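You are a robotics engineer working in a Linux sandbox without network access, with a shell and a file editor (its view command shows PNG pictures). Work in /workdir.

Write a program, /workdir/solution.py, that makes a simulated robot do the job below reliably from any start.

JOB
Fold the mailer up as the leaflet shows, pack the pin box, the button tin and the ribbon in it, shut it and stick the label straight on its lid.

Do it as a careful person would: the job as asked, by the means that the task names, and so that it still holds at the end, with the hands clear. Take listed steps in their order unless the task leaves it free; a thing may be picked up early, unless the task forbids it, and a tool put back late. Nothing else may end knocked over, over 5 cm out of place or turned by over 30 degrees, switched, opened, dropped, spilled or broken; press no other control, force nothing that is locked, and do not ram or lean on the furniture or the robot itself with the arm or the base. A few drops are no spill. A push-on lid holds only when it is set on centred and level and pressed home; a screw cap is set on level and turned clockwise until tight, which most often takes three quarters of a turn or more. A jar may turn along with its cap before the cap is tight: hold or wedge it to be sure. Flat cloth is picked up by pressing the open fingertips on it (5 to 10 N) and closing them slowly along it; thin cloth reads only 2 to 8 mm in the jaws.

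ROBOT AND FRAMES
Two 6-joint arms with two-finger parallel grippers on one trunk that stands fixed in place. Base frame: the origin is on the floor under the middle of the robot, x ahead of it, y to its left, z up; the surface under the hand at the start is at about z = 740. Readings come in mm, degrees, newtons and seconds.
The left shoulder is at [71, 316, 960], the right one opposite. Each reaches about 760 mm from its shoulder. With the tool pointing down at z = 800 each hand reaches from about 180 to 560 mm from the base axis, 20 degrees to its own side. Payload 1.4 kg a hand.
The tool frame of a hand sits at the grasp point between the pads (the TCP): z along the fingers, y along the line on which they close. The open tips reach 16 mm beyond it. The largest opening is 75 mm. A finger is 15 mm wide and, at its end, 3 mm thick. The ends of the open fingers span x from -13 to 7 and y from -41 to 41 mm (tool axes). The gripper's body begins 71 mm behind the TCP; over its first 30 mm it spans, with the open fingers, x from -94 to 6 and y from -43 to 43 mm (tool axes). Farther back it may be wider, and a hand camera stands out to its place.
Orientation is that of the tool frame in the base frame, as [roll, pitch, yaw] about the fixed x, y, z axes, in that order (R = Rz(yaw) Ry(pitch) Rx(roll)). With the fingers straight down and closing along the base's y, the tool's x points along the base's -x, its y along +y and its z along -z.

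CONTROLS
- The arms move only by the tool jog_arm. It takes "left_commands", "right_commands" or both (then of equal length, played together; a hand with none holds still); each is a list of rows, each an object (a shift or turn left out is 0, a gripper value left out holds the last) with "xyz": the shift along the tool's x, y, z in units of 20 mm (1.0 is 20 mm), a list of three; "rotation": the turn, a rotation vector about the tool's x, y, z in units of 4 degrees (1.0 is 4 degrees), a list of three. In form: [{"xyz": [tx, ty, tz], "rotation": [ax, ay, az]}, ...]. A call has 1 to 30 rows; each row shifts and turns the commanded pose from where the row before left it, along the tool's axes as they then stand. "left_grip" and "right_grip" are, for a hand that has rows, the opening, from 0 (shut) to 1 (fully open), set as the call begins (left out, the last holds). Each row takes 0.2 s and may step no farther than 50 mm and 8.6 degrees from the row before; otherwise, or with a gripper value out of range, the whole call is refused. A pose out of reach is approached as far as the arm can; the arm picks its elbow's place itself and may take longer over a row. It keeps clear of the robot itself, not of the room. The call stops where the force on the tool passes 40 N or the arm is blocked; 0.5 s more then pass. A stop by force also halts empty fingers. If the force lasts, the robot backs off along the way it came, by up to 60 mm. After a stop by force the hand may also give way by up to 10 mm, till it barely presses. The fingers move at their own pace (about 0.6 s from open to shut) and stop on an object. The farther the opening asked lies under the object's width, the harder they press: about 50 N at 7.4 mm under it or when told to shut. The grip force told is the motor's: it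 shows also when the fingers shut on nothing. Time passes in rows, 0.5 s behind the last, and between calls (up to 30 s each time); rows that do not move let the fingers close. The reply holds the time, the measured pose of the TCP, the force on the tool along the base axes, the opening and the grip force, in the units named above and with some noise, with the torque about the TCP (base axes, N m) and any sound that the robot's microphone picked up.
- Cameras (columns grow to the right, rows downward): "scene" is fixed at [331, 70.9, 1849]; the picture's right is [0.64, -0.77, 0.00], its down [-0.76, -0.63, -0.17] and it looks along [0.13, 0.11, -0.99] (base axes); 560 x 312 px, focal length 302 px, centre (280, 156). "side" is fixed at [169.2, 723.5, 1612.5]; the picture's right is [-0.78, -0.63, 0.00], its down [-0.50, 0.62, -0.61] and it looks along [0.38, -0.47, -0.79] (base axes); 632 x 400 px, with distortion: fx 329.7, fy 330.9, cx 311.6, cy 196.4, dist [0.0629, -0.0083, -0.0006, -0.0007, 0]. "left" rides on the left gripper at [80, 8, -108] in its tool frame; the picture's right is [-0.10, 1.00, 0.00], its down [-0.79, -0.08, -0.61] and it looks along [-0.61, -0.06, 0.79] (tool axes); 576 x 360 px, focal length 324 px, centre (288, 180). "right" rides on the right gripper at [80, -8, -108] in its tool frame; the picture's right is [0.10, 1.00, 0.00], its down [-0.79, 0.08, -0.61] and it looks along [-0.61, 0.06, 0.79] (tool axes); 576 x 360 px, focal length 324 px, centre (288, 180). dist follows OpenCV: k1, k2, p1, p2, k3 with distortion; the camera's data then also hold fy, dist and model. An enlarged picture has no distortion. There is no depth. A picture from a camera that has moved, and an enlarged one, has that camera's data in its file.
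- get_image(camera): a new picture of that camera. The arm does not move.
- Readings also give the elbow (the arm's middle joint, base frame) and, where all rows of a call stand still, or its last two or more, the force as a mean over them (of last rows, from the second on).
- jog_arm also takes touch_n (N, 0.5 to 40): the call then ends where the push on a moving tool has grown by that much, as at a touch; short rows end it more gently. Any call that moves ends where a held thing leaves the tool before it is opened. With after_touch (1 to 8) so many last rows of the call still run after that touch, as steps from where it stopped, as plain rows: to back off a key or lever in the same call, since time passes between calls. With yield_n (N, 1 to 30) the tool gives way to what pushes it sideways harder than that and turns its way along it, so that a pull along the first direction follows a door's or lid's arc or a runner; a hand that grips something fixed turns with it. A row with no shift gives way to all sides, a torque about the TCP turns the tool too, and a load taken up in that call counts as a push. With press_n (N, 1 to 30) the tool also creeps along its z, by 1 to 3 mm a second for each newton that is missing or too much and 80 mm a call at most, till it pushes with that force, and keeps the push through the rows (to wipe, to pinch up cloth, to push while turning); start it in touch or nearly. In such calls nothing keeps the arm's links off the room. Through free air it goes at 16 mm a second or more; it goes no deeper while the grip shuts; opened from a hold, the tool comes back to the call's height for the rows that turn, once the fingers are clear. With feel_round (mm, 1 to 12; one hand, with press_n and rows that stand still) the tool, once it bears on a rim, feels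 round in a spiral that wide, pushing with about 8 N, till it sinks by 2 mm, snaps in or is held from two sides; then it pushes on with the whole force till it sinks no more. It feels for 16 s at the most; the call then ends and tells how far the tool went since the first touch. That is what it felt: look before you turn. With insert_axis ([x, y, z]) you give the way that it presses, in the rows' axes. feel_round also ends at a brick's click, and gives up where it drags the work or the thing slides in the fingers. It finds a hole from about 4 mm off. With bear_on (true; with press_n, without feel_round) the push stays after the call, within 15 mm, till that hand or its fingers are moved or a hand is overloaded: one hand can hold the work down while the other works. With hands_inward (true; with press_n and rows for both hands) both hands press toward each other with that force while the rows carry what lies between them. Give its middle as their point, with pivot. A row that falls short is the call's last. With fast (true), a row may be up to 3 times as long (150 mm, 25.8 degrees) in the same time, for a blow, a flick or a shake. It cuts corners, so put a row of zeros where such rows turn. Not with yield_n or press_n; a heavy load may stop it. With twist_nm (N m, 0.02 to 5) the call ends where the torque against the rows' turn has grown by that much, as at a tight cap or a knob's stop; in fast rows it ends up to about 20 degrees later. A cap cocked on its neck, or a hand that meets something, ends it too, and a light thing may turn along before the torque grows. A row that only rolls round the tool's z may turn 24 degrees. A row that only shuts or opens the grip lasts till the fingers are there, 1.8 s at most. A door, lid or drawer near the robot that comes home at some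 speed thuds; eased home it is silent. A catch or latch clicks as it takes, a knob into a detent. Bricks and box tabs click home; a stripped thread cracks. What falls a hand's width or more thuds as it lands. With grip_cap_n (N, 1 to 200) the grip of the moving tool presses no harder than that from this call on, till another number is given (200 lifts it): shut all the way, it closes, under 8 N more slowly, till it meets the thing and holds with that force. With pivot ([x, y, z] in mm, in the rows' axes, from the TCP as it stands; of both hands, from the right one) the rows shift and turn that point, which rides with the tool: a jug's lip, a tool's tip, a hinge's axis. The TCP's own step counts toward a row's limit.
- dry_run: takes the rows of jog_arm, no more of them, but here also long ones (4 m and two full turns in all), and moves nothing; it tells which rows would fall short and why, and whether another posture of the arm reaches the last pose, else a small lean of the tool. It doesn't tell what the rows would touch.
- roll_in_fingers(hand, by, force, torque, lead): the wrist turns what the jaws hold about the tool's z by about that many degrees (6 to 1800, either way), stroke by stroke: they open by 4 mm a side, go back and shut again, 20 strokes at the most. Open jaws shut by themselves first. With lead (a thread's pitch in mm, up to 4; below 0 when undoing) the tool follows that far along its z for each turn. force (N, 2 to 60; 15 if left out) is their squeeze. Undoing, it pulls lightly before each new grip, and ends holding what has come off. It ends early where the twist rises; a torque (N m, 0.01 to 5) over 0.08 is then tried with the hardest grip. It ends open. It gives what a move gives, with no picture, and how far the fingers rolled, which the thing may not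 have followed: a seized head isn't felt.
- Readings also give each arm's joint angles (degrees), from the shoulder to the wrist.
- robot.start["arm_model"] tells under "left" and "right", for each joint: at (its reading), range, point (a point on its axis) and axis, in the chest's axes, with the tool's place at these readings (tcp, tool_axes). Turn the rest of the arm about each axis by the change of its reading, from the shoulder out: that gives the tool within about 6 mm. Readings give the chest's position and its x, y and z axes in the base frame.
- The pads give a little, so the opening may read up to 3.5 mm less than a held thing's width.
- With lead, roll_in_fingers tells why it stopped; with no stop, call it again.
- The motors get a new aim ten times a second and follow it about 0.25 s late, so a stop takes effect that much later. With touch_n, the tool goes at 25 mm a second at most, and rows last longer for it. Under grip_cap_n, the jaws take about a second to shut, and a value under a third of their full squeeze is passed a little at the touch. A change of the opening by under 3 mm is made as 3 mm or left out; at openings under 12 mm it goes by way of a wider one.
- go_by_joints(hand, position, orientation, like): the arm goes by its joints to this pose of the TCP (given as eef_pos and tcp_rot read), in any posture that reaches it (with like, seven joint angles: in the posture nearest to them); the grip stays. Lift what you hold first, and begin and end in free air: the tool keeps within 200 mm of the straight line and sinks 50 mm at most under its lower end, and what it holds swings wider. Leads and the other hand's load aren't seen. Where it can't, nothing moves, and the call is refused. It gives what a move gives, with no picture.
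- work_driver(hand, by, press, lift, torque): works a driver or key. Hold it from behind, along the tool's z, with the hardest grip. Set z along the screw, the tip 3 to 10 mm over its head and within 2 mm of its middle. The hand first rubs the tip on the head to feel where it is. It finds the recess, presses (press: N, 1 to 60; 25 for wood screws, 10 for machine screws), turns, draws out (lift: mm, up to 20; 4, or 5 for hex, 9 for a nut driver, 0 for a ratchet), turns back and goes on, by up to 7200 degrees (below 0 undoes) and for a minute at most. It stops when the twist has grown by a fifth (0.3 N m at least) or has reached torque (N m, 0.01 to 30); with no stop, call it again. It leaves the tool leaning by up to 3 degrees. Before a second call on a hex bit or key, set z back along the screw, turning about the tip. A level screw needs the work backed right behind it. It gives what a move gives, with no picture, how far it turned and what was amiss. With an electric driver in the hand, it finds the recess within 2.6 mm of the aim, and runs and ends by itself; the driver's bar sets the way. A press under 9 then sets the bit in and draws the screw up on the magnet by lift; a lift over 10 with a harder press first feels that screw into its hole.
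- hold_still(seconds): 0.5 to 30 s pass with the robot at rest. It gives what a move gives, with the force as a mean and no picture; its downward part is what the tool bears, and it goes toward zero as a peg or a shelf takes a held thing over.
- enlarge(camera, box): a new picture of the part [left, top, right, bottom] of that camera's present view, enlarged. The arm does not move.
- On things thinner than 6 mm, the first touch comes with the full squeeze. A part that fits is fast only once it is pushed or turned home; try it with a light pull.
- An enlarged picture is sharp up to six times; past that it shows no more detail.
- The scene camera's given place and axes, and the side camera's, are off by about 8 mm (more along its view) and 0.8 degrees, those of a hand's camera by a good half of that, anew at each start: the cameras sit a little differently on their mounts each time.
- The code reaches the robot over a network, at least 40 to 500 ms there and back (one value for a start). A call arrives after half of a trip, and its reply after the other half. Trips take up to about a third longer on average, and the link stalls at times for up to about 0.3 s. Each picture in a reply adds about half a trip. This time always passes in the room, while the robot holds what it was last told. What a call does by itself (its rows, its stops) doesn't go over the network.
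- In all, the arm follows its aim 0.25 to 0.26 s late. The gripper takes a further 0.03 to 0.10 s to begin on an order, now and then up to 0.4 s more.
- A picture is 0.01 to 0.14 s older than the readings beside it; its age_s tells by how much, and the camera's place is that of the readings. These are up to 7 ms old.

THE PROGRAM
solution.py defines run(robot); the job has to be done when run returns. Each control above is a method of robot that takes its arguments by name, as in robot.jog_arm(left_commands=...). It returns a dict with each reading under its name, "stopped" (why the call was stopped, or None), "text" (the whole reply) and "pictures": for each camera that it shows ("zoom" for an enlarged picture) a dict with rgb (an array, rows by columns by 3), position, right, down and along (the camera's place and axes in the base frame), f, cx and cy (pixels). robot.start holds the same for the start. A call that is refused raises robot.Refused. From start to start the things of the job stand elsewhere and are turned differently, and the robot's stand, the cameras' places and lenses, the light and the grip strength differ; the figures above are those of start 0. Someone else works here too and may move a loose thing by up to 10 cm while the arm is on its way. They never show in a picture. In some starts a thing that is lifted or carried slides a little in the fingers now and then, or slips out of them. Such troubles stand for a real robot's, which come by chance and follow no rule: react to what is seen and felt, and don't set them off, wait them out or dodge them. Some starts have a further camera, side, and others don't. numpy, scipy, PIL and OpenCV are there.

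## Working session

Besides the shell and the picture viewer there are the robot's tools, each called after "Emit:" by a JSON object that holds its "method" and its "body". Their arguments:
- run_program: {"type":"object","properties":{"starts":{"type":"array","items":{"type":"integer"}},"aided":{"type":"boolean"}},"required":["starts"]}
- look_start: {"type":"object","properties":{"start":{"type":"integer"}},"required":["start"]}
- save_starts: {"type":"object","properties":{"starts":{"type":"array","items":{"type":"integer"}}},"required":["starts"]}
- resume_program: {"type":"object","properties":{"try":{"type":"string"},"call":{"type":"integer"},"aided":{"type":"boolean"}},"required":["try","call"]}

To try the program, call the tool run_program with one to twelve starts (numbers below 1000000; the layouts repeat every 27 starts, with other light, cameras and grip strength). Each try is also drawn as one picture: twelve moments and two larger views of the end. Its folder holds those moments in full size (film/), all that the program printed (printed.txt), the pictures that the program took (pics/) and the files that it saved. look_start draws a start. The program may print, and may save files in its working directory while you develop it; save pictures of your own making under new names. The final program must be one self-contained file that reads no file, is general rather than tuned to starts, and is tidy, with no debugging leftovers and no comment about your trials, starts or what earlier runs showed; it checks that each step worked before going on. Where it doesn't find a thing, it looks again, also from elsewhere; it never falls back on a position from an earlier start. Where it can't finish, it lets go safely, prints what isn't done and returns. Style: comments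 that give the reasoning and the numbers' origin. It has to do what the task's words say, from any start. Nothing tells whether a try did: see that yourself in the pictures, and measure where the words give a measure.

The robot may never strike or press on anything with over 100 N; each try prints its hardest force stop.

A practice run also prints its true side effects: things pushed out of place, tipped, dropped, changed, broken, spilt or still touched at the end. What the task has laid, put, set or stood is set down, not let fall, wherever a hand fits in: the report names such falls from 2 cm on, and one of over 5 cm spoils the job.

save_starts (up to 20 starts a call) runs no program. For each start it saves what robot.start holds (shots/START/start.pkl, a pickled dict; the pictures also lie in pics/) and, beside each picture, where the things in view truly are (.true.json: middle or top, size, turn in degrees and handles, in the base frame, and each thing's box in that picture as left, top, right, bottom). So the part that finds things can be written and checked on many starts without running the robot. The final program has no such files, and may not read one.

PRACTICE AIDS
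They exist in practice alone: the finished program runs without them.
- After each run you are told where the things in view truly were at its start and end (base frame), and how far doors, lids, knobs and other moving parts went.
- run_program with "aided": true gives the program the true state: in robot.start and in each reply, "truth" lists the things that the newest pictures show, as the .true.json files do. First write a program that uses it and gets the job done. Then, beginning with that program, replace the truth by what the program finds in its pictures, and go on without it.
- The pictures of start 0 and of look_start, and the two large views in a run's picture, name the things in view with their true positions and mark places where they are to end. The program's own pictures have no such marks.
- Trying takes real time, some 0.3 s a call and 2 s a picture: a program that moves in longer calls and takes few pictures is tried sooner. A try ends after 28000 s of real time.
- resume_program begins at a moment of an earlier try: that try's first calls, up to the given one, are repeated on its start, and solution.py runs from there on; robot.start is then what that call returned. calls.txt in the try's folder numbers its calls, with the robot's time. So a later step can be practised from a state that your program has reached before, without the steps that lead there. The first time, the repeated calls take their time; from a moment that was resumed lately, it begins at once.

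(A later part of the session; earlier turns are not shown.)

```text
truly, at the start (base frame, mm): mailer middle [325.0, 150.0, 741.0], turned -77.0 degrees; pin box middle [336.0, 497.0, 756.0], turned 18.0 degrees; mailer inside top [329.0, 150.0, 743.0], turned -77.0 degrees; button tin middle [352.0, 421.0, 756.0], turned 0.0 degrees; ribbon middle [320.0, 574.0, 756.0], turned 32.0 degrees; label middle [489.0, -176.0, 815.0], turned -44.0 degrees; mailer right front ear middle [274.0, 24.0, 741.0], turned to -0.0 degrees (shut 90.0, open 0.0); mailer right outer wall middle [353.0, 29.0, 741.0], turned to -0.0 degrees (shut 90.0, open 0.0); mailer right wall top middle [360.0, -4.0, 741.0], turned to -0.0 degrees (shut 90.0, open 0.0); mailer right inner wall middle [368.0, -36.0, 741.0], turned to -0.0 degrees (shut 90.0, open 0.0); mailer front wall middle [248.0, 132.0, 741.0], turned to 0.0 degrees (shut 90.0, open 0.0); mailer right back ear middle [426.0, 59.0, 741.0], turned to 0.0 degrees (shut 90.0, open 0.0); parts board middle [336.0, 497.0, 744.0], turned 12.0 degrees; mailer back wall middle [403.0, 167.0, 741.0], turned to -0.0 degrees (shut 90.0, open 0.0); mailer left front ear middle [224.0, 240.0, 741.0], turned to -0.0 degrees (shut 90.0, open 0.0); mailer right lid wing middle [502.0, 83.0, 741.0], turned to 0.0 degrees (shut 90.0, open 0.0)
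truly, at the end (base frame, mm): mailer middle [404.0, 23.0, 741.0], turned -96.0 degrees; pin box middle [394.0, -26.0, 751.0], turned -10.0 degrees; mailer inside top [408.0, 23.0, 743.0], turned -96.0 degrees; button tin middle [421.0, 21.0, 751.0], turned 55.0 degrees; ribbon middle [397.0, 69.0, 751.0], turned 88.0 degrees; label middle [405.0, 21.0, 802.0], turned -96.0 degrees; mailer right wall top middle [395.0, -67.0, 803.0], turned to 87.9 degrees (shut 90.0, open 0.0); mailer right outer wall middle [394.0, -70.0, 772.0], turned to 89.5 degrees (shut 90.0, open 0.0); mailer right front ear middle [367.0, -64.0, 771.0], turned to 89.4 degrees (shut 90.0, open 0.0); mailer right inner wall middle [395.0, -63.0, 773.0], turned to 91.4 degrees (shut 90.0, open 0.0); mailer right lid wing middle [397.0, -57.0, 778.0], turned to 94.0 degrees (shut 90.0, open 0.0); mailer right back ear middle [422.0, -69.0, 770.0], turned to 89.4 degrees (shut 90.0, open 0.0); label feeder middle [519.0, -145.0, 777.0], turned -44.0 degrees; parts board middle [336.0, 497.0, 744.0], turned 12.0 degrees; mailer lid middle [404.0, 23.0, 800.0], turned to 91.5 degrees (shut 90.0, open 0.0); mailer front wall middle [355.0, 28.0, 772.0], turned to 89.2 degrees (shut 90.0, open 0.0)
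truly, parts that move: mailer right front ear turns from 90 (shut) to 0 (open) degrees: -0 at the start, -20.7 to 145.1 on the way, 89.4 at the end; mailer right outer wall turns from 90 (shut) to 0 (open) degrees: -0 at the start, -0.1 to 90.5 on the way, 89.5 at the end; mailer right wall top turns from 90 (shut) to 0 (open) degrees: -0 at the start, -1.4 to 89.8 on the way, 87.9 at the end; mailer right inner wall turns from 90 (shut) to 0 (open) degrees: -0 at the start, -0.1 to 109 on the way, 91.4 at the end; mailer front wall turns from 90 (shut) to 0 (open) degrees: 0 at the start, 0 to 130.7 on the way, 89.2 at the end; mailer right back ear turns from 90 (shut) to 0 (open) degrees: 0 at the start, -18.9 to 144.6 on the way, 89.4 at the end; mailer back wall turns from 90 (shut) to 0 (open) degrees: -0 at the start, -0 to 148.9 on the way, 91.3 at the end; mailer left front ear turns from 90 (shut) to 0 (open) degrees: -0 at the start, -0 to 149.6 on the way, 89.4 at the end
Done: the mailer is folded, packed, shut and labelled.

start 410: the program ran to its end; ended at 2086 s after 1195 calls; force stops 0; side effects: none; picture: runs/094_start410/film.png
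truly, at the start (base frame, mm): mailer middle [362.0, 95.0, 741.0], turned -105.0 degrees; pin box middle [592.0, 403.0, 756.0], turned 53.0 degrees; mailer inside top [366.0, 94.0, 743.0], turned -105.0 degrees; button tin middle [649.0, 350.0, 756.0], turned 35.0 degrees; ribbon middle [535.0, 456.0, 756.0], turned 67.0 degrees; label middle [527.0, -161.0, 815.0], turned -96.0 degrees; mailer right front ear middle [257.0, 8.0, 741.0], turned to -0.0 degrees (shut 90.0, open 0.0); mailer right wall top middle [320.0, -57.0, 741.0], turned to -0.0 degrees (shut 90.0, open 0.0); mailer right outer wall middle [329.0, -25.0, 741.0], turned to -0.0 degrees (shut 90.0, open 0.0); mailer right inner wall middle [311.0, -89.0, 741.0], turned to -0.0 degrees (shut 90.0, open 0.0); mailer right back ear middle [408.0, -33.0, 741.0], turned to 0.0 degrees (shut 90.0, open 0.0); mailer front wall middle [286.0, 116.0, 741.0], turned to -0.0 degrees (shut 90.0, open 0.0); mailer left front ear middle [317.0, 223.0, 741.0], turned to -0.0 degrees (shut 90.0, open 0.0); mailer back wall middle [439.0, 74.0, 741.0], turned to -0.0 degrees (shut 90.0, open 0.0); mailer right lid wing middle [486.0, -48.0, 741.0], turned to 0.0 degrees (shut 90.0, open 0.0); mailer left wall top middle [404.0, 247.0, 741.0], turned to -0.0 degrees (shut 90.0, open 0.0)
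truly, at the end (base frame, mm): mailer middle [418.0, 13.0, 741.0], turned -87.0 degrees; pin box middle [416.0, -37.0, 751.0], turned -1.0 degrees; mailer inside top [422.0, 13.0, 743.0], turned -87.0 degrees; button tin middle [435.0, 17.0, 751.0], turned 50.0 degrees; ribbon middle [404.0, 58.0, 751.0], turned 132.0 degrees; label middle [418.0, 11.0, 802.0], turned -87.0 degrees; mailer right wall top middle [423.0, -77.0, 803.0], turned to 90.2 degrees (shut 90.0, open 0.0); mailer right front ear middle [395.0, -78.0, 771.0], turned to 89.4 degrees (shut 90.0, open 0.0); mailer right outer wall middle [423.0, -80.0, 772.0], turned to 89.5 degrees (shut 90.0, open 0.0); mailer right inner wall middle [423.0, -73.0, 773.0], turned to 89.1 degrees (shut 90.0, open 0.0); mailer right lid wing middle [424.0, -66.0, 778.0], turned to 95.4 degrees (shut 90.0, open 0.0); mailer right back ear middle [450.0, -75.0, 770.0], turned to 89.4 degrees (shut 90.0, open 0.0); label feeder middle [569.0, -165.0, 777.0], turned -97.0 degrees; mailer left wall top middle [414.0, 103.0, 803.0], turned to 82.8 degrees (shut 90.0, open 0.0); mailer left front ear middle [386.0, 102.0, 771.0], turned to 89.4 degrees (shut 90.0, open 0.0); mailer left outer wall middle [414.0, 107.0, 772.0], turned to 89.6 degrees (shut 90.0, open 0.0)
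truly, parts that move: mailer right front ear turns from 90 (shut) to 0 (open) degrees: -0 at the start, -2.2 to 142.7 on the way, 89.4 at the end; mailer right wall top turns from 90 (shut) to 0 (open) degrees: -0 at the start, -0.1 to 91.4 on the way, 90.2 at the end; mailer right outer wall turns from 90 (shut) to 0 (open) degrees: -0 at the start, -0.1 to 90.5 on the way, 89.5 at the end; mailer right inner wall turns from 90 (shut) to 0 (open) degrees: -0 at the start, -0.5 to 134.2 on the way, 89.1 at the end; mailer right back ear turns from 90 (shut) to 0 (open) degrees: 0 at the start, -21.2 to 152.2 on the way, 89.4 at the end; mailer front wall turns from 90 (shut) to 0 (open) degrees: -0 at the start, -0 to 120.4 on the way, 89.2 at the end; mailer left front ear turns from 90 (shut) to 0 (open) degrees: -0 at the start, -0 to 148 on the way, 89.4 at the end; mailer back wall turns from 90 (shut) to 0 (open) degrees: -0 at the start, -0 to 150.9 on the way, 91.2 at the end
Done: the mailer is folded, packed, shut and labelled.

start 412: the program ran to its end; ended at 3046 s after 1604 calls; force stops 0; side effects: none; picture: runs/094_start412/film.png
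truly, at the start (base frame, mm): mailer middle [436.0, 233.0, 741.0], turned -160.0 degrees; pin box middle [369.0, 557.0, 756.0], turned 24.0 degrees; mailer inside top [437.0, 230.0, 743.0], turned -160.0 degrees; button tin middle [392.0, 482.0, 756.0], turned 6.0 degrees; ribbon middle [345.0, 631.0, 756.0], turned 38.0 degrees; label middle [568.0, -115.0, 815.0], turned -82.0 degrees; mailer right lid wing middle [391.0, 50.0, 741.0], turned to 0.0 degrees (shut 90.0, open 0.0); mailer right back ear middle [358.0, 122.0, 741.0], turned to 0.0 degrees (shut 90.0, open 0.0); mailer right inner wall middle [256.0, 169.0, 741.0], turned to -0.0 degrees (shut 90.0, open 0.0); mailer right wall top middle [287.0, 180.0, 741.0], turned to -0.0 degrees (shut 90.0, open 0.0); mailer right outer wall middle [319.0, 191.0, 741.0], turned to -0.0 degrees (shut 90.0, open 0.0); mailer lid middle [489.0, 85.0, 741.0], turned to -0.0 degrees (shut 90.0, open 0.0); mailer back wall middle [463.0, 158.0, 741.0], turned to -0.0 degrees (shut 90.0, open 0.0); parts board middle [369.0, 557.0, 744.0], turned 18.0 degrees; mailer tuck flap middle [514.0, 15.0, 741.0], turned to -0.0 degrees (shut 90.0, open 0.0); mailer right front ear middle [305.0, 269.0, 741.0], turned to -0.0 degrees (shut 90.0, open 0.0)
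truly, at the end (base frame, mm): mailer middle [429.0, -9.0, 741.0], turned -82.0 degrees; pin box middle [430.0, -59.0, 751.0], turned 4.0 degrees; mailer inside top [433.0, -9.0, 743.0], turned -82.0 degrees; button tin middle [446.0, -13.0, 751.0], turned 48.0 degrees; ribbon middle [410.0, 33.0, 751.0], turned 90.0 degrees; label middle [426.0, -10.0, 802.0], turned -82.0 degrees; mailer right wall top middle [442.0, -99.0, 802.0], turned to 93.3 degrees (shut 90.0, open 0.0); mailer right front ear middle [414.0, -103.0, 771.0], turned to 89.4 degrees (shut 90.0, open 0.0); mailer right outer wall middle [442.0, -102.0, 772.0], turned to 89.6 degrees (shut 90.0, open 0.0); mailer right lid wing middle [442.0, -88.0, 778.0], turned to 95.1 degrees (shut 90.0, open 0.0); mailer right inner wall middle [441.0, -95.0, 772.0], turned to 86.0 degrees (shut 90.0, open 0.0); mailer right back ear middle [468.0, -95.0, 770.0], turned to 89.4 degrees (shut 90.0, open 0.0); mailer lid middle [429.0, -9.0, 800.0], turned to 91.5 degrees (shut 90.0, open 0.0); mailer front wall middle [380.0, -16.0, 772.0], turned to 89.2 degrees (shut 90.0, open 0.0); mailer tuck flap middle [383.0, -16.0, 771.0], turned to 88.1 degrees (shut 90.0, open 0.0); mailer back wall middle [477.0, -2.0, 772.0], turned to 91.3 degrees (shut 90.0, open 0.0)
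truly, parts that move: mailer right lid wing turns from 90 (shut) to 0 (open) degrees: 0 at the start, -0.2 to 159.6 on the way, 95.1 at the end; mailer right back ear turns from 90 (shut) to 0 (open) degrees: 0 at the start, -46.3 to 140.4 on the way, 89.4 at the end; mailer right inner wall turns from 90 (shut) to 0 (open) degrees: -0 at the start, -0.2 to 134.2 on the way, 86 at the end; mailer right wall top turns from 90 (shut) to 0 (open) degrees: -0 at the start, -0.9 to 94.9 on the way, 93.3 at the end; mailer right outer wall turns from 90 (shut) to 0 (open) degrees: -0 at the start, -0.1 to 90.5 on the way, 89.6 at the end; mailer lid turns from 90 (shut) to 0 (open) degrees: -0 at the start, -25.6 to 91.5 on the way, 91.5 at the end; mailer back wall turns from 90 (shut) to 0 (open) degrees: -0 at the start, -0.1 to 148.7 on the way, 91.3 at the end; mailer tuck flap turns from 90 (shut) to 0 (open) degrees: -0 at the start, -0.6 to 125.5 on the way, 88.1 at the end
Done: the mailer is folded, packed, shut and labelled.

start 423: the program ran to its end; ended at 2113 s after 1150 calls; force stops 0; side effects: none; picture: runs/094_start423/film.png
truly, at the start (base frame, mm): mailer middle [432.0, -18.0, 741.0], turned -117.0 degrees; pin box middle [456.0, 371.0, 756.0], turned -31.0 degrees; mailer inside top [435.0, -20.0, 743.0], turned -117.0 degrees; button tin middle [409.0, 308.0, 756.0], turned -49.0 degrees; ribbon middle [503.0, 433.0, 756.0], turned -17.0 degrees; label middle [479.0, -276.0, 815.0], turned -94.0 degrees; mailer left front ear middle [412.0, 116.0, 741.0], turned to -0.0 degrees (shut 90.0, open 0.0); mailer right inner wall middle [346.0, -189.0, 741.0], turned to -0.0 degrees (shut 90.0, open 0.0); label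 feeder middle [522.0, -279.0, 777.0], turned -94.0 degrees; parts board middle [456.0, 371.0, 744.0], turned -37.0 degrees; mailer left wall top middle [503.0, 123.0, 741.0], turned to -0.0 degrees (shut 90.0, open 0.0); mailer left inner wall middle [517.0, 153.0, 741.0], turned to -0.0 degrees (shut 90.0, open 0.0); mailer front wall middle [361.0, 17.0, 741.0], turned to 0.0 degrees (shut 90.0, open 0.0); mailer left outer wall middle [487.0, 93.0, 741.0], turned to -0.0 degrees (shut 90.0, open 0.0); mailer right wall top middle [361.0, -159.0, 741.0], turned to -0.0 degrees (shut 90.0, open 0.0); mailer right outer wall middle [376.0, -129.0, 741.0], turned to -0.0 degrees (shut 90.0, open 0.0)
truly, at the end (base frame, mm): mailer middle [399.0, -50.0, 741.0], turned -109.0 degrees; pin box middle [377.0, -95.0, 751.0], turned -22.0 degrees; mailer inside top [403.0, -51.0, 743.0], turned -109.0 degrees; button tin middle [414.0, -55.0, 751.0], turned 19.0 degrees; ribbon middle [415.0, -52.0, 767.0], turned 35.0 degrees; label middle [479.0, -276.0, 815.0], turned -94.0 degrees; mailer tuck flap middle [448.0, -66.0, 924.0], turned to -0.0 degrees (shut 90.0, open 0.0); mailer lid middle [447.0, -66.0, 850.0], turned to -0.4 degrees (shut 90.0, open 0.0); mailer left lid wing middle [480.0, 33.0, 850.0], turned to 0.1 degrees (shut 90.0, open 0.0); mailer left wall top middle [428.0, 36.0, 803.0], turned to 82.2 degrees (shut 90.0, open 0.0); mailer front wall middle [352.0, -34.0, 772.0], turned to 89.3 degrees (shut 90.0, open 0.0); mailer right lid wing middle [414.0, -165.0, 850.0], turned to -0.9 degrees (shut 90.0, open 0.0); mailer right wall top middle [370.0, -135.0, 803.0], turned to 84.9 degrees (shut 90.0, open 0.0); mailer left inner wall middle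 [427.0, 32.0, 774.0], turned to 97.0 degrees (shut 90.0, open 0.0); mailer left front ear middle [402.0, 45.0, 771.0], turned to 89.4 degrees (shut 90.0, open 0.0); mailer left outer wall middle [429.0, 39.0, 772.0], turned to 89.6 degrees (shut 90.0, open 0.0)
truly, parts that move: mailer left front ear turns from 90 (shut) to 0 (open) degrees: -0 at the start, -0 to 147.5 on the way, 89.4 at the end; mailer right inner wall turns from 90 (shut) to 0 (open) degrees: -0 at the start, -0 to 110 on the way, 94.4 at the end; mailer left wall top turns from 90 (shut) to 0 (open) degrees: -0 at the start, -0 to 82.2 on the way, 82.2 at the end; mailer left inner wall turns from 90 (shut) to 0 (open) degrees: -0 at the start, -0.1 to 136.2 on the way, 97 at the end; mailer front wall turns from 90 (shut) to 0 (open) degrees: 0 at the start, 0 to 137 on the way, 89.3 at the end; mailer left outer wall turns from 90 (shut) to 0 (open) degrees: -0 at the start, -0.1 to 90.5 on the way, 89.6 at the end; mailer right wall top turns from 90 (shut) to 0 (open) degrees: -0 at the start, -0.1 to 84.9 on the way, 84.9 at the end; mailer right outer wall turns from 90 (shut) to 0 (open) degrees: -0 at the start, -0.2 to 90.4 on the way, 89.6 at the end
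Stopped: it found no way there; nothing moved.

start 424: the program ran to its end; ended at 1948 s after 1156 calls; force stops 0; side effects: none; picture: runs/094_start424/film.png
truly, at the start (base frame, mm): mailer middle [359.0, 32.0, 741.0], turned -83.0 degrees; pin box middle [530.0, 335.0, 756.0], turned -36.0 degrees; mailer inside top [363.0, 33.0, 743.0], turned -83.0 degrees; button tin middle [478.0, 277.0, 756.0], turned -54.0 degrees; ribbon middle [582.0, 393.0, 756.0], turned -22.0 degrees; label middle [545.0, -230.0, 815.0], turned -114.0 degrees; mailer right front ear middle [295.0, -88.0, 741.0], turned to -0.0 degrees (shut 90.0, open 0.0); mailer front wall middle [281.0, 23.0, 741.0], turned to 0.0 degrees (shut 90.0, open 0.0); mailer right outer wall middle [374.0, -91.0, 741.0], turned to -0.0 degrees (shut 90.0, open 0.0); mailer right wall top middle [378.0, -124.0, 741.0], turned to -0.0 degrees (shut 90.0, open 0.0); mailer right inner wall middle [382.0, -157.0, 741.0], turned to -0.0 degrees (shut 90.0, open 0.0); mailer right back ear middle [450.0, -69.0, 741.0], turned to 0.0 degrees (shut 90.0, open 0.0); mailer left front ear middle [268.0, 133.0, 741.0], turned to -0.0 degrees (shut 90.0, open 0.0); mailer back wall middle [438.0, 42.0, 741.0], turned to -0.0 degrees (shut 90.0, open 0.0); mailer left outer wall middle [344.0, 155.0, 741.0], turned to -0.0 degrees (shut 90.0, open 0.0); mailer left wall top middle [340.0, 189.0, 741.0], turned to -0.0 degrees (shut 90.0, open 0.0)
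truly, at the end (base frame, mm): mailer middle [441.0, 25.0, 741.0], turned -85.0 degrees; pin box middle [443.0, -25.0, 751.0], turned 0.0 degrees; mailer inside top [445.0, 26.0, 743.0], turned -85.0 degrees; button tin middle [458.0, 29.0, 751.0], turned 34.0 degrees; ribbon middle [423.0, 71.0, 751.0], turned 44.0 degrees; label middle [441.0, 21.0, 802.0], turned -85.0 degrees; mailer right wall top middle [448.0, -64.0, 802.0], turned to 93.7 degrees (shut 90.0, open 0.0); label feeder middle [584.0, -247.0, 777.0], turned -114.0 degrees; mailer right front ear middle [420.0, -67.0, 771.0], turned to 89.4 degrees (shut 90.0, open 0.0); parts board middle [530.0, 335.0, 744.0], turned -42.0 degrees; mailer right outer wall middle [448.0, -68.0, 772.0], turned to 89.6 degrees (shut 90.0, open 0.0); mailer right inner wall middle [448.0, -61.0, 772.0], turned to 85.6 degrees (shut 90.0, open 0.0); mailer right lid wing middle [449.0, -54.0, 778.0], turned to 95.3 degrees (shut 90.0, open 0.0); mailer right back ear middle [475.0, -62.0, 770.0], turned to 89.4 degrees (shut 90.0, open 0.0); mailer left wall top middle [434.0, 115.0, 803.0], turned to 83.0 degrees (shut 90.0, open 0.0); mailer left front ear middle [406.0, 113.0, 771.0], turned to 89.4 degrees (shut 90.0, open 0.0)
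truly, parts that move: mailer right front ear turns from 90 (shut) to 0 (open) degrees: -0 at the start, -13.8 to 145.3 on the way, 89.4 at the end; mailer front wall turns from 90 (shut) to 0 (open) degrees: 0 at the start, -0.1 to 130.8 on the way, 89.2 at the end; mailer right outer wall turns from 90 (shut) to 0 (open) degrees: -0 at the start, -0.1 to 90.5 on the way, 89.6 at the end; mailer right wall top turns from 90 (shut) to 0 (open) degrees: -0 at the start, -0 to 95 on the way, 93.7 at the end; mailer right inner wall turns from 90 (shut) to 0 (open) degrees: -0 at the start, -0.2 to 134.7 on the way, 85.6 at the end; mailer right back ear turns from 90 (shut) to 0 (open) degrees: 0 at the start, -13.1 to 150.8 on the way, 89.4 at the end; mailer left front ear turns from 90 (shut) to 0 (open) degrees: -0 at the start, -0 to 143.7 on the way, 89.4 at the end; mailer back wall turns from 90 (shut) to 0 (open) degrees: -0 at the start, -0.1 to 148 on the way, 91.3 at the end
Done: the mailer is folded, packed, shut and labelled.

start 430: the program ran to its end; ended at 2340 s after 1261 calls; force stops 2, the hardest at 40 N; side effects: none; picture: runs/094_start430/film.png
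truly, at the start (base frame, mm): mailer middle [311.0, -24.0, 741.0], turned -106.0 degrees; pin box middle [561.0, 228.0, 756.0], turned -4.0 degrees; mailer inside top [315.0, -25.0, 743.0], turned -106.0 degrees; button tin middle [548.0, 151.0, 756.0], turned -22.0 degrees; ribbon middle [575.0, 305.0, 756.0], turned 10.0 degrees; label middle [328.0, -337.0, 815.0], turned -68.0 degrees; mailer left inner wall middle [364.0, 159.0, 741.0], turned to -0.0 degrees (shut 90.0, open 0.0); mailer left wall top middle [355.0, 128.0, 741.0], turned to -0.0 degrees (shut 90.0, open 0.0); mailer right outer wall middle [277.0, -143.0, 741.0], turned to -0.0 degrees (shut 90.0, open 0.0); mailer right back ear middle [355.0, -153.0, 741.0], turned to 0.0 degrees (shut 90.0, open 0.0); mailer left outer wall middle [346.0, 95.0, 741.0], turned to -0.0 degrees (shut 90.0, open 0.0); mailer right wall top middle [267.0, -176.0, 741.0], turned to -0.0 degrees (shut 90.0, open 0.0); mailer left front ear middle [267.0, 105.0, 741.0], turned to -0.0 degrees (shut 90.0, open 0.0); mailer right inner wall middle [258.0, -207.0, 741.0], turned to -0.0 degrees (shut 90.0, open 0.0); mailer right front ear middle [205.0, -109.0, 741.0], turned to -0.0 degrees (shut 90.0, open 0.0); mailer back wall middle [388.0, -46.0, 741.0], turned to -0.0 degrees (shut 90.0, open 0.0)
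truly, at the end (base frame, mm): mailer middle [456.0, -15.0, 741.0], turned -83.0 degrees; pin box middle [458.0, -68.0, 751.0], turned 5.0 degrees; mailer inside top [460.0, -14.0, 743.0], turned -83.0 degrees; button tin middle [474.0, -15.0, 751.0], turned 78.0 degrees; ribbon middle [436.0, 27.0, 751.0], turned 95.0 degrees; label middle [456.0, -18.0, 802.0], turned -84.0 degrees; label feeder middle [368.0, -321.0, 777.0], turned -68.0 degrees; mailer left wall top middle [445.0, 75.0, 803.0], turned to 79.8 degrees (shut 90.0, open 0.0); mailer right wall top middle [467.0, -104.0, 802.0], turned to 93.2 degrees (shut 90.0, open 0.0); parts board middle [566.0, 229.0, 744.0], turned -8.0 degrees; mailer right front ear middle [439.0, -108.0, 771.0], turned to 89.4 degrees (shut 90.0, open 0.0); mailer left front ear middle [417.0, 71.0, 771.0], turned to 89.4 degrees (shut 90.0, open 0.0); mailer left outer wall middle [444.0, 78.0, 772.0], turned to 89.6 degrees (shut 90.0, open 0.0); mailer right outer wall middle [468.0, -108.0, 772.0], turned to 89.6 degrees (shut 90.0, open 0.0); mailer left inner wall middle [445.0, 71.0, 774.0], turned to 99.5 degrees (shut 90.0, open 0.0); mailer right inner wall middle [467.0, -100.0, 772.0], turned to 86.1 degrees (shut 90.0, open 0.0)
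truly, parts that move: mailer left inner wall turns from 90 (shut) to 0 (open) degrees: -0 at the start, -0 to 134.8 on the way, 99.5 at the end; mailer left wall top turns from 90 (shut) to 0 (open) degrees: -0 at the start, -0.2 to 80.5 on the way, 79.8 at the end; mailer right outer wall turns from 90 (shut) to 0 (open) degrees: -0 at the start, -0.1 to 90.4 on the way, 89.6 at the end; mailer right back ear turns from 90 (shut) to 0 (open) degrees: 0 at the start, -22.2 to 142.4 on the way, 89.4 at the end; mailer left outer wall turns from 90 (shut) to 0 (open) degrees: -0 at the start, -0.1 to 90.5 on the way, 89.6 at the end; mailer right wall top turns from 90 (shut) to 0 (open) degrees: -0 at the start, -0.5 to 94.4 on the way, 93.2 at the end; mailer left front ear turns from 90 (shut) to 0 (open) degrees: -0 at the start, -0 to 148.4 on the way, 89.4 at the end; mailer right inner wall turns from 90 (shut) to 0 (open) degrees: -0 at the start, -0.5 to 138.1 on the way, 86.1 at the end
Done: the mailer is folded, packed, shut and labelled.
```

```bash
cd /workdir; (SEED=5 SOL=/tmp/sol_dry.py nohup nice python3 dry.py > /tmp/dry_all.txt 2>&1 &) ; for r in 309 348; do echo "#### $r"; ./lf 094_start$r "raise the right side" "Not done" | grep -v "head pan" | grep -v " scene 0\." | cut -c1-200 | tail -45; done
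```

```text
#### 309
== raise the right side #0 call 596
 * 10 right 1 {toward: -15, tilt: 43, v: 0} card:2 touched:1
 * 10 left -1 {u: 55, tilt: 34} card:9
 [617] [98 0 43] tip [97 -0 46 ] w 0 f [-2 -0 0]: F=91 rfe=89 lfe=86 rbe=88 lbe=86 RO=83 LO=45 RI=23 | M -4 3 2 
 <627> 0.61 at [387 -51] -87 | F=78 B=83 rfe=87 lfe=86 rbe=85 lbe=87 RO=44 LO=44 RI=24 LI=23
== roll the right inner wall over #0 call 628
 * 8 right 1 {pitch: 42, v: 15} card:-1 touched:3
 * 8 left -1 {u: 55, tilt: 42} card:4
 [661] 15 tip [85 22 12] w 17 f [5 -1 -5]: F=89 rfe=90 lfe=85 rbe=90 lbe=86 RO=90 LO=45 RT=62 RI=118 | M -4 8 1 
 [677] 18 tip [84 20 12] w 17 f [5 -0 -8]: F=89 rfe=90 lfe=85 rbe=90 lbe=86 RO=90 LO=45 RT=60 RI=120 | M -4 10 1 
 [690] 20 tip [84 19 8] w 17 f [5 -2 -7]: F=89 rfe=90 lfe=85 rbe=90 lbe=86 RO=90 LO=45 RT=61 RI=119 | M -4 10 1 
 <704> 0.60 at [398 -47] -86 | F=79 B=83 rfe=87 lfe=86 rbe=85 lbe=87 RO=52 LO=44 RT=40(35) RI=69(74) LI=23
== roll the right inner wall over #1 call 704
 * 7 right 1 {pitch: 42, v: 15} card:-1 touched:4
 * 7 left -1 {u: 55, tilt: 42} card:4
 [736] 15 tip [80 29 14] w 16 f [5 -4 -3]: F=85 rfe=90 lfe=85 rbe=90 lbe=86 RO=90 LO=44 RT=59 RI=120 | M -8 22 1 
 [752] 18 tip [82 24 12] w 16 f [6 -2 -6]: F=86 rfe=90 lfe=85 rbe=90 lbe=86 RO=90 LO=44 RT=60 RI=120 | M -6 17 0 
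 (759) stopped in row 4 (right hand): the force on the tool passed its limit at 64 N (the readings are from after the stop)
 [771] 20 tip [84 23 11] w 17 f [5 -2 -9]: F=86 rfe=90 lfe=85 rbe=90 lbe=86 RO=90 LO=44 RT=59 RI=120 | M -4 16 -0 
 <785> 0.61 at [412 -44] -86 | F=78 B=88 rfe=87 lfe=86 rbe=85 lbe=87 RO=52 LO=44 RT=38(30) RI=70(78) LI=23
== roll the right inner wall over #2 call 785
 * 7 right 1 {pitch: 42, v: 15} card:-1 touched:3
 * 7 left -1 {u: 55, tilt: 42} card:4
 [816] 15 tip [69 67 64] w 16 f [1 3 -27]: F=87 rfe=88 lfe=85 rbe=95 lbe=87 RO=82 LO=44 RT=22 RI=105 | M -17 25 5 
 [826] 18 tip [66 67 59] w 17 f [2 2 -28]: F=88 rfe=89 lfe=85 rbe=89 lbe=86 RO=85 LO=44 RT=26 RI=110 rw=4 | M -17 25 5 
 (837) stopped in row 2 (right hand): the force on the tool passed its limit at 50 N (the readings are from after the stop)
 [845] 20 tip [79 26 13 ] w 17 f [6 -3 -9]: F=87 rfe=90 lfe=85 rbe=90 lbe=86 RO=90 LO=44 RT=60 RI=120 | M -8 18 0 
 <859> 0.61 at [429 -37] -86 | F=79 B=88 rfe=88 lfe=86 rbe=85 lbe=87 RO=52 LO=44 RT=37(29) RI=70(78) LI=23
== roll the right inner wall over #3 call 859
 * 7 right 1 {pitch: 42, v: 15} card:-0 touched:4
 * 7 left -1 {u: 55, tilt: 42} card:5
 (882) stopped in row 3 (right hand): the force on the tool passed its limit at 84 N (the readings are from after the stop)
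 [893] 15 tip [77 27 13] w 16 f [6 -3 -5]: F=87 rfe=90 lfe=85 rbe=90 lbe=85 RO=90 LO=44 RT=59 RI=120 | M -11 16 1 
 (901) stopped in row 3 (right hand): the force on the tool passed its limit at 60 N (the readings are from after the stop)
 [912] 18 tip [80 22 12] w 16 f [6 -1 -8]: F=87 rfe=90 lfe=85 rbe=90 lbe=85 RO=90 LO=44 RT=60 RI=120 | M -8 14 0 
 [925] 20 tip [80 23 11] w 17 f [6 -1 -9]: F=88 rfe=90 lfe=85 rbe=90 lbe=85 RO=90 LO=44 RT=60 RI=120 | M -7 14 0 
 <939> 0.56 at [445 -30] -85 | F=79 B=86 rfe=88 lfe=86 rbe=85 lbe=87 RO=52 LO=44 RT=39(30) RI=69(78) LI=23
Stopped: could not roll the right inner wall over (it did not stay).
#### 348
 <1218> 0.43 at [382 9] -102 | F=90 B=90 rfe=86 lfe=90 rbe=89 lbe=90 RO=51 LO=90 RT=46(40) LT=80(94) RI=66(71) LI=100
== roll the right inner wall over #0 call 1223
 here inf free 9 best 23 after 27
 * move [378 184] -97 x1 left -1 {u: 45, tilt: 34} 
 <1248> 0.51 at [377 183] -97 | F=90 B=89 rfe=86 lfe=90 rbe=89 lbe=90 RO=51 LO=90 RT=45 LT=80(94) RI=65 LI=100(85)
 * 23 right 1 {pitch: 36, v: 15} reach:3 things:4 card:-0 touched:4
 * 23 left -1 {u: 65, tilt: 42} reach:-3 card:-5 arm:-3
 TROUBLE the left jaws missed the card @do>__enter__>gripped>pinch self.pinch(stroke, shut)
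 <1266> 0.49 at [387 143] -96 | F=90 B=89 rfe=86 lfe=90 rbe=89 lbe=90 RO=51 LO=90 RT=45 LT=80(94) RI=64 LI=100(85)
 <1269> 0.49 at [387 143] -96 | F=90 B=89 rfe=86 lfe=90 rbe=89 lbe=90 RO=50 LO=90 RT=46 LT=80(94) RI=63 LI=100(85)
== roll the right inner wall over #1 call 1273
 here 35 free 8 best 23 after 28
 * move [376 94] -98 x1 left -1 {u: 45, tilt: 34} 
 <1296> 0.48 at [375 95] -98 | F=90 B=89 rfe=86 lfe=90 rbe=89 lbe=90 RO=50 LO=90 RT=46(39) LT=80(94) RI=63 LI=100(85)
 * 23 right 1 {pitch: 30, v: -1} reach:6 trunk:7 things:3 card:-0 touched:4 aimtrunk:6
 * 23 left -1 {u: 55, tilt: 42} card:1 arm:-4
 (1319) stopped in row 6 (right hand): the force on the tool passed its limit at 40 N (the readings are from after the stop)
 [1330] 15 tip [76 28 16] w 16 f [3 -0 -10 ]: F=87 rfe=90 lfe=89 rbe=90 RO=90 LO=90 RT=58 LT=94 RI=121 LI=86 | M -16 20 1 tilt 2 
 [1340] 18 tip [80 23 16] w 17 f [3 1 -13]: F=87 rfe=90 lfe=89 rbe=90 RO=90 LO=90 RT=59 LT=94 RI=120 LI=86 | M -12 17 0 tilt 2 
 [1356] 20 tip [81 22 16] w 17 f [2 1 -16]: F=87 rfe=90 lfe=89 rbe=90 RO=90 LO=90 RT=59 LT=94 RI=120 LI=86 | M -10 16 0 tilt 2 
 <1370> 0.47 at [394 104] -98 | F=90 B=91 rfe=86 lfe=90 rbe=89 lbe=90 RO=51 LO=90 RT=38(30) LT=80(94) RI=68(76) LI=100(86)
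== roll the right inner wall over #2 call 1370
 here 34 free 7 best 23 after 29
 * move [384 94] -99 x1 left -1 {u: 45, tilt: 34} 
 <1394> 0.50 at [383 96] -98 | F=90 B=91 rfe=86 lfe=90 rbe=89 lbe=90 RO=51 LO=90 RT=38 LT=80(94) RI=69 LI=100(86)
 * 25 right 1 {pitch: 30, v: -9} reach:2 trunk:1 things:5 card:-1 touched:4
 * 25 left -1 {u: 55, tilt: 42} card:1 arm:-4
 (1413) stopped in row 5 (right hand): the force on the tool passed its limit at 97 N (the readings are from after the stop)
 [1421] 15 tip [73 30 16] w 16 f [4 -1 -9]: F=89 rfe=90 lfe=89 rbe=90 RO=90 LO=90 RT=59 LT=94 RI=120 LI=86 | M -18 17 3 tilt 1 
 [1437] 18 tip [81 26 14] w 17 f [2 0 -14 ]: F=87 rfe=90 lfe=89 rbe=90 RO=90 LO=90 RT=61 LT=94 RI=118 LI=86 | M -11 14 1 
 (1444) stopped in row 3 (right hand): the force on the tool passed its limit at 54 N (the readings are from after the stop)
 [1453] 20 tip [81 21 16] w 17 f [2 2 -16]: F=88 rfe=90 lfe=89 rbe=90 RO=90 LO=90 RT=60 LT=94 RI=120 LI=86 | M -10 14 0 tilt 1 
 <1467> 0.47 at [399 106] -99 | F=90 B=91 rfe=86 lfe=90 rbe=89 lbe=90 RO=52 LO=90 RT=42(31) LT=80(94) RI=67(77) LI=100(86)
== roll the right inner wall over #3 call 1467
 here inf free 8 best 12 after 38
 * move [375 -11] -94 x1 left -1 {u: 45, tilt: 34} 
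 <1491> 0.42 at [376 -9] -93 | F=90 B=91 rfe=86 lfe=90 rbe=89 lbe=90 RO=50 LO=90 RT=42(31) LT=80(94) RI=67(76) LI=100(86)
 * 14 right 1 {pitch: 36, v: -9} reach:2 things:7 card:-0 touched:4 aimtrunk:6
 * 14 left -1 {u: 55, tilt: 42} card:1 arm:10
 [1527] 15 tip [78 38 22] w 15 f [4 -3 -5]: F=87 rfe=90 lfe=89 rbe=90 RO=90 LO=90 RT=59 LT=93 RI=120 LI=86 | M -13 30 3 tilt 3 
 [1543] 18 tip [86 31 17] w 17 f [2 -1 -11]: F=88 rfe=90 lfe=89 rbe=90 RO=90 LO=90 RT=59 LT=93 RI=120 LI=86 | M -6 22 1 tilt 3 
 (1550) stopped in row 3 (right hand): the force on the tool passed its limit at 44 N (the readings are from after the stop)
 [1562] 20 tip [88 27 15] w 17 f [3 -1 -12]: F=88 rfe=90 lfe=89 rbe=90 RO=90 LO=90 RT=60 LT=93 RI=120 LI=86 | M -5 19 0 tilt 2 
 <1576> 0.42 at [396 3] -91 | F=89 B=91 rfe=86 lfe=90 rbe=89 lbe=90 RO=60 LO=90 RT=41(30) LT=80(93) RI=68(78) LI=100(86)
Stopped: could not roll the right inner wall over (the left jaws missed the card).
```

```bash
cd /workdir && ./lf 094_start423 "pack the ribbon" "Not done" | grep -v "head pan" | cut -c1-200 | head -70; grep -h "stopped in" runs/094_*/log.txt | wc -l
```

```text
== pack the ribbon #0 call 1093
 * 20 left 1 {place: [-5, 19], tilt: 3, roll: 0} things:7
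 * 0 left 1 {turned: 105, tilt: 31} 
 (1102) ribbon left 0.81 at [518 430 748] by [1 0 0 ] err [1 -1] 0.0
 [1129] down [-4 21 25] tip [-2 21 29] w 47 f [0 2 -4]: F=89 B=89 rbe=89 lbe=89 RO=90 RT=85 LT=82 RI=94 LI=97 | M -1 -0 -0.1
 <1135> 0.48 at [412 -52] -109 | F=89 B=89 rfe=90 lfe=90 rbe=90 lbe=90 RO=91 LO=91 RT=80(85) LT=79(82) RI=100(94) LI=99
 (1139) ribbon scene 0.70 at [432 -59 743] by [-5 -0 0 ] err [4 -5] 0.0
 (1143) button tin right 0.37 at [431 -48 743] by [5 -10 0 ] err [4 7] 0.0
 (1145) left hand out of reach, approached as far as the arm can: row 28 (row 28: the arm would meet the other arm; short by 14 mm and 2 degrees)
Stopped: it found no way there; nothing moved.
134
```

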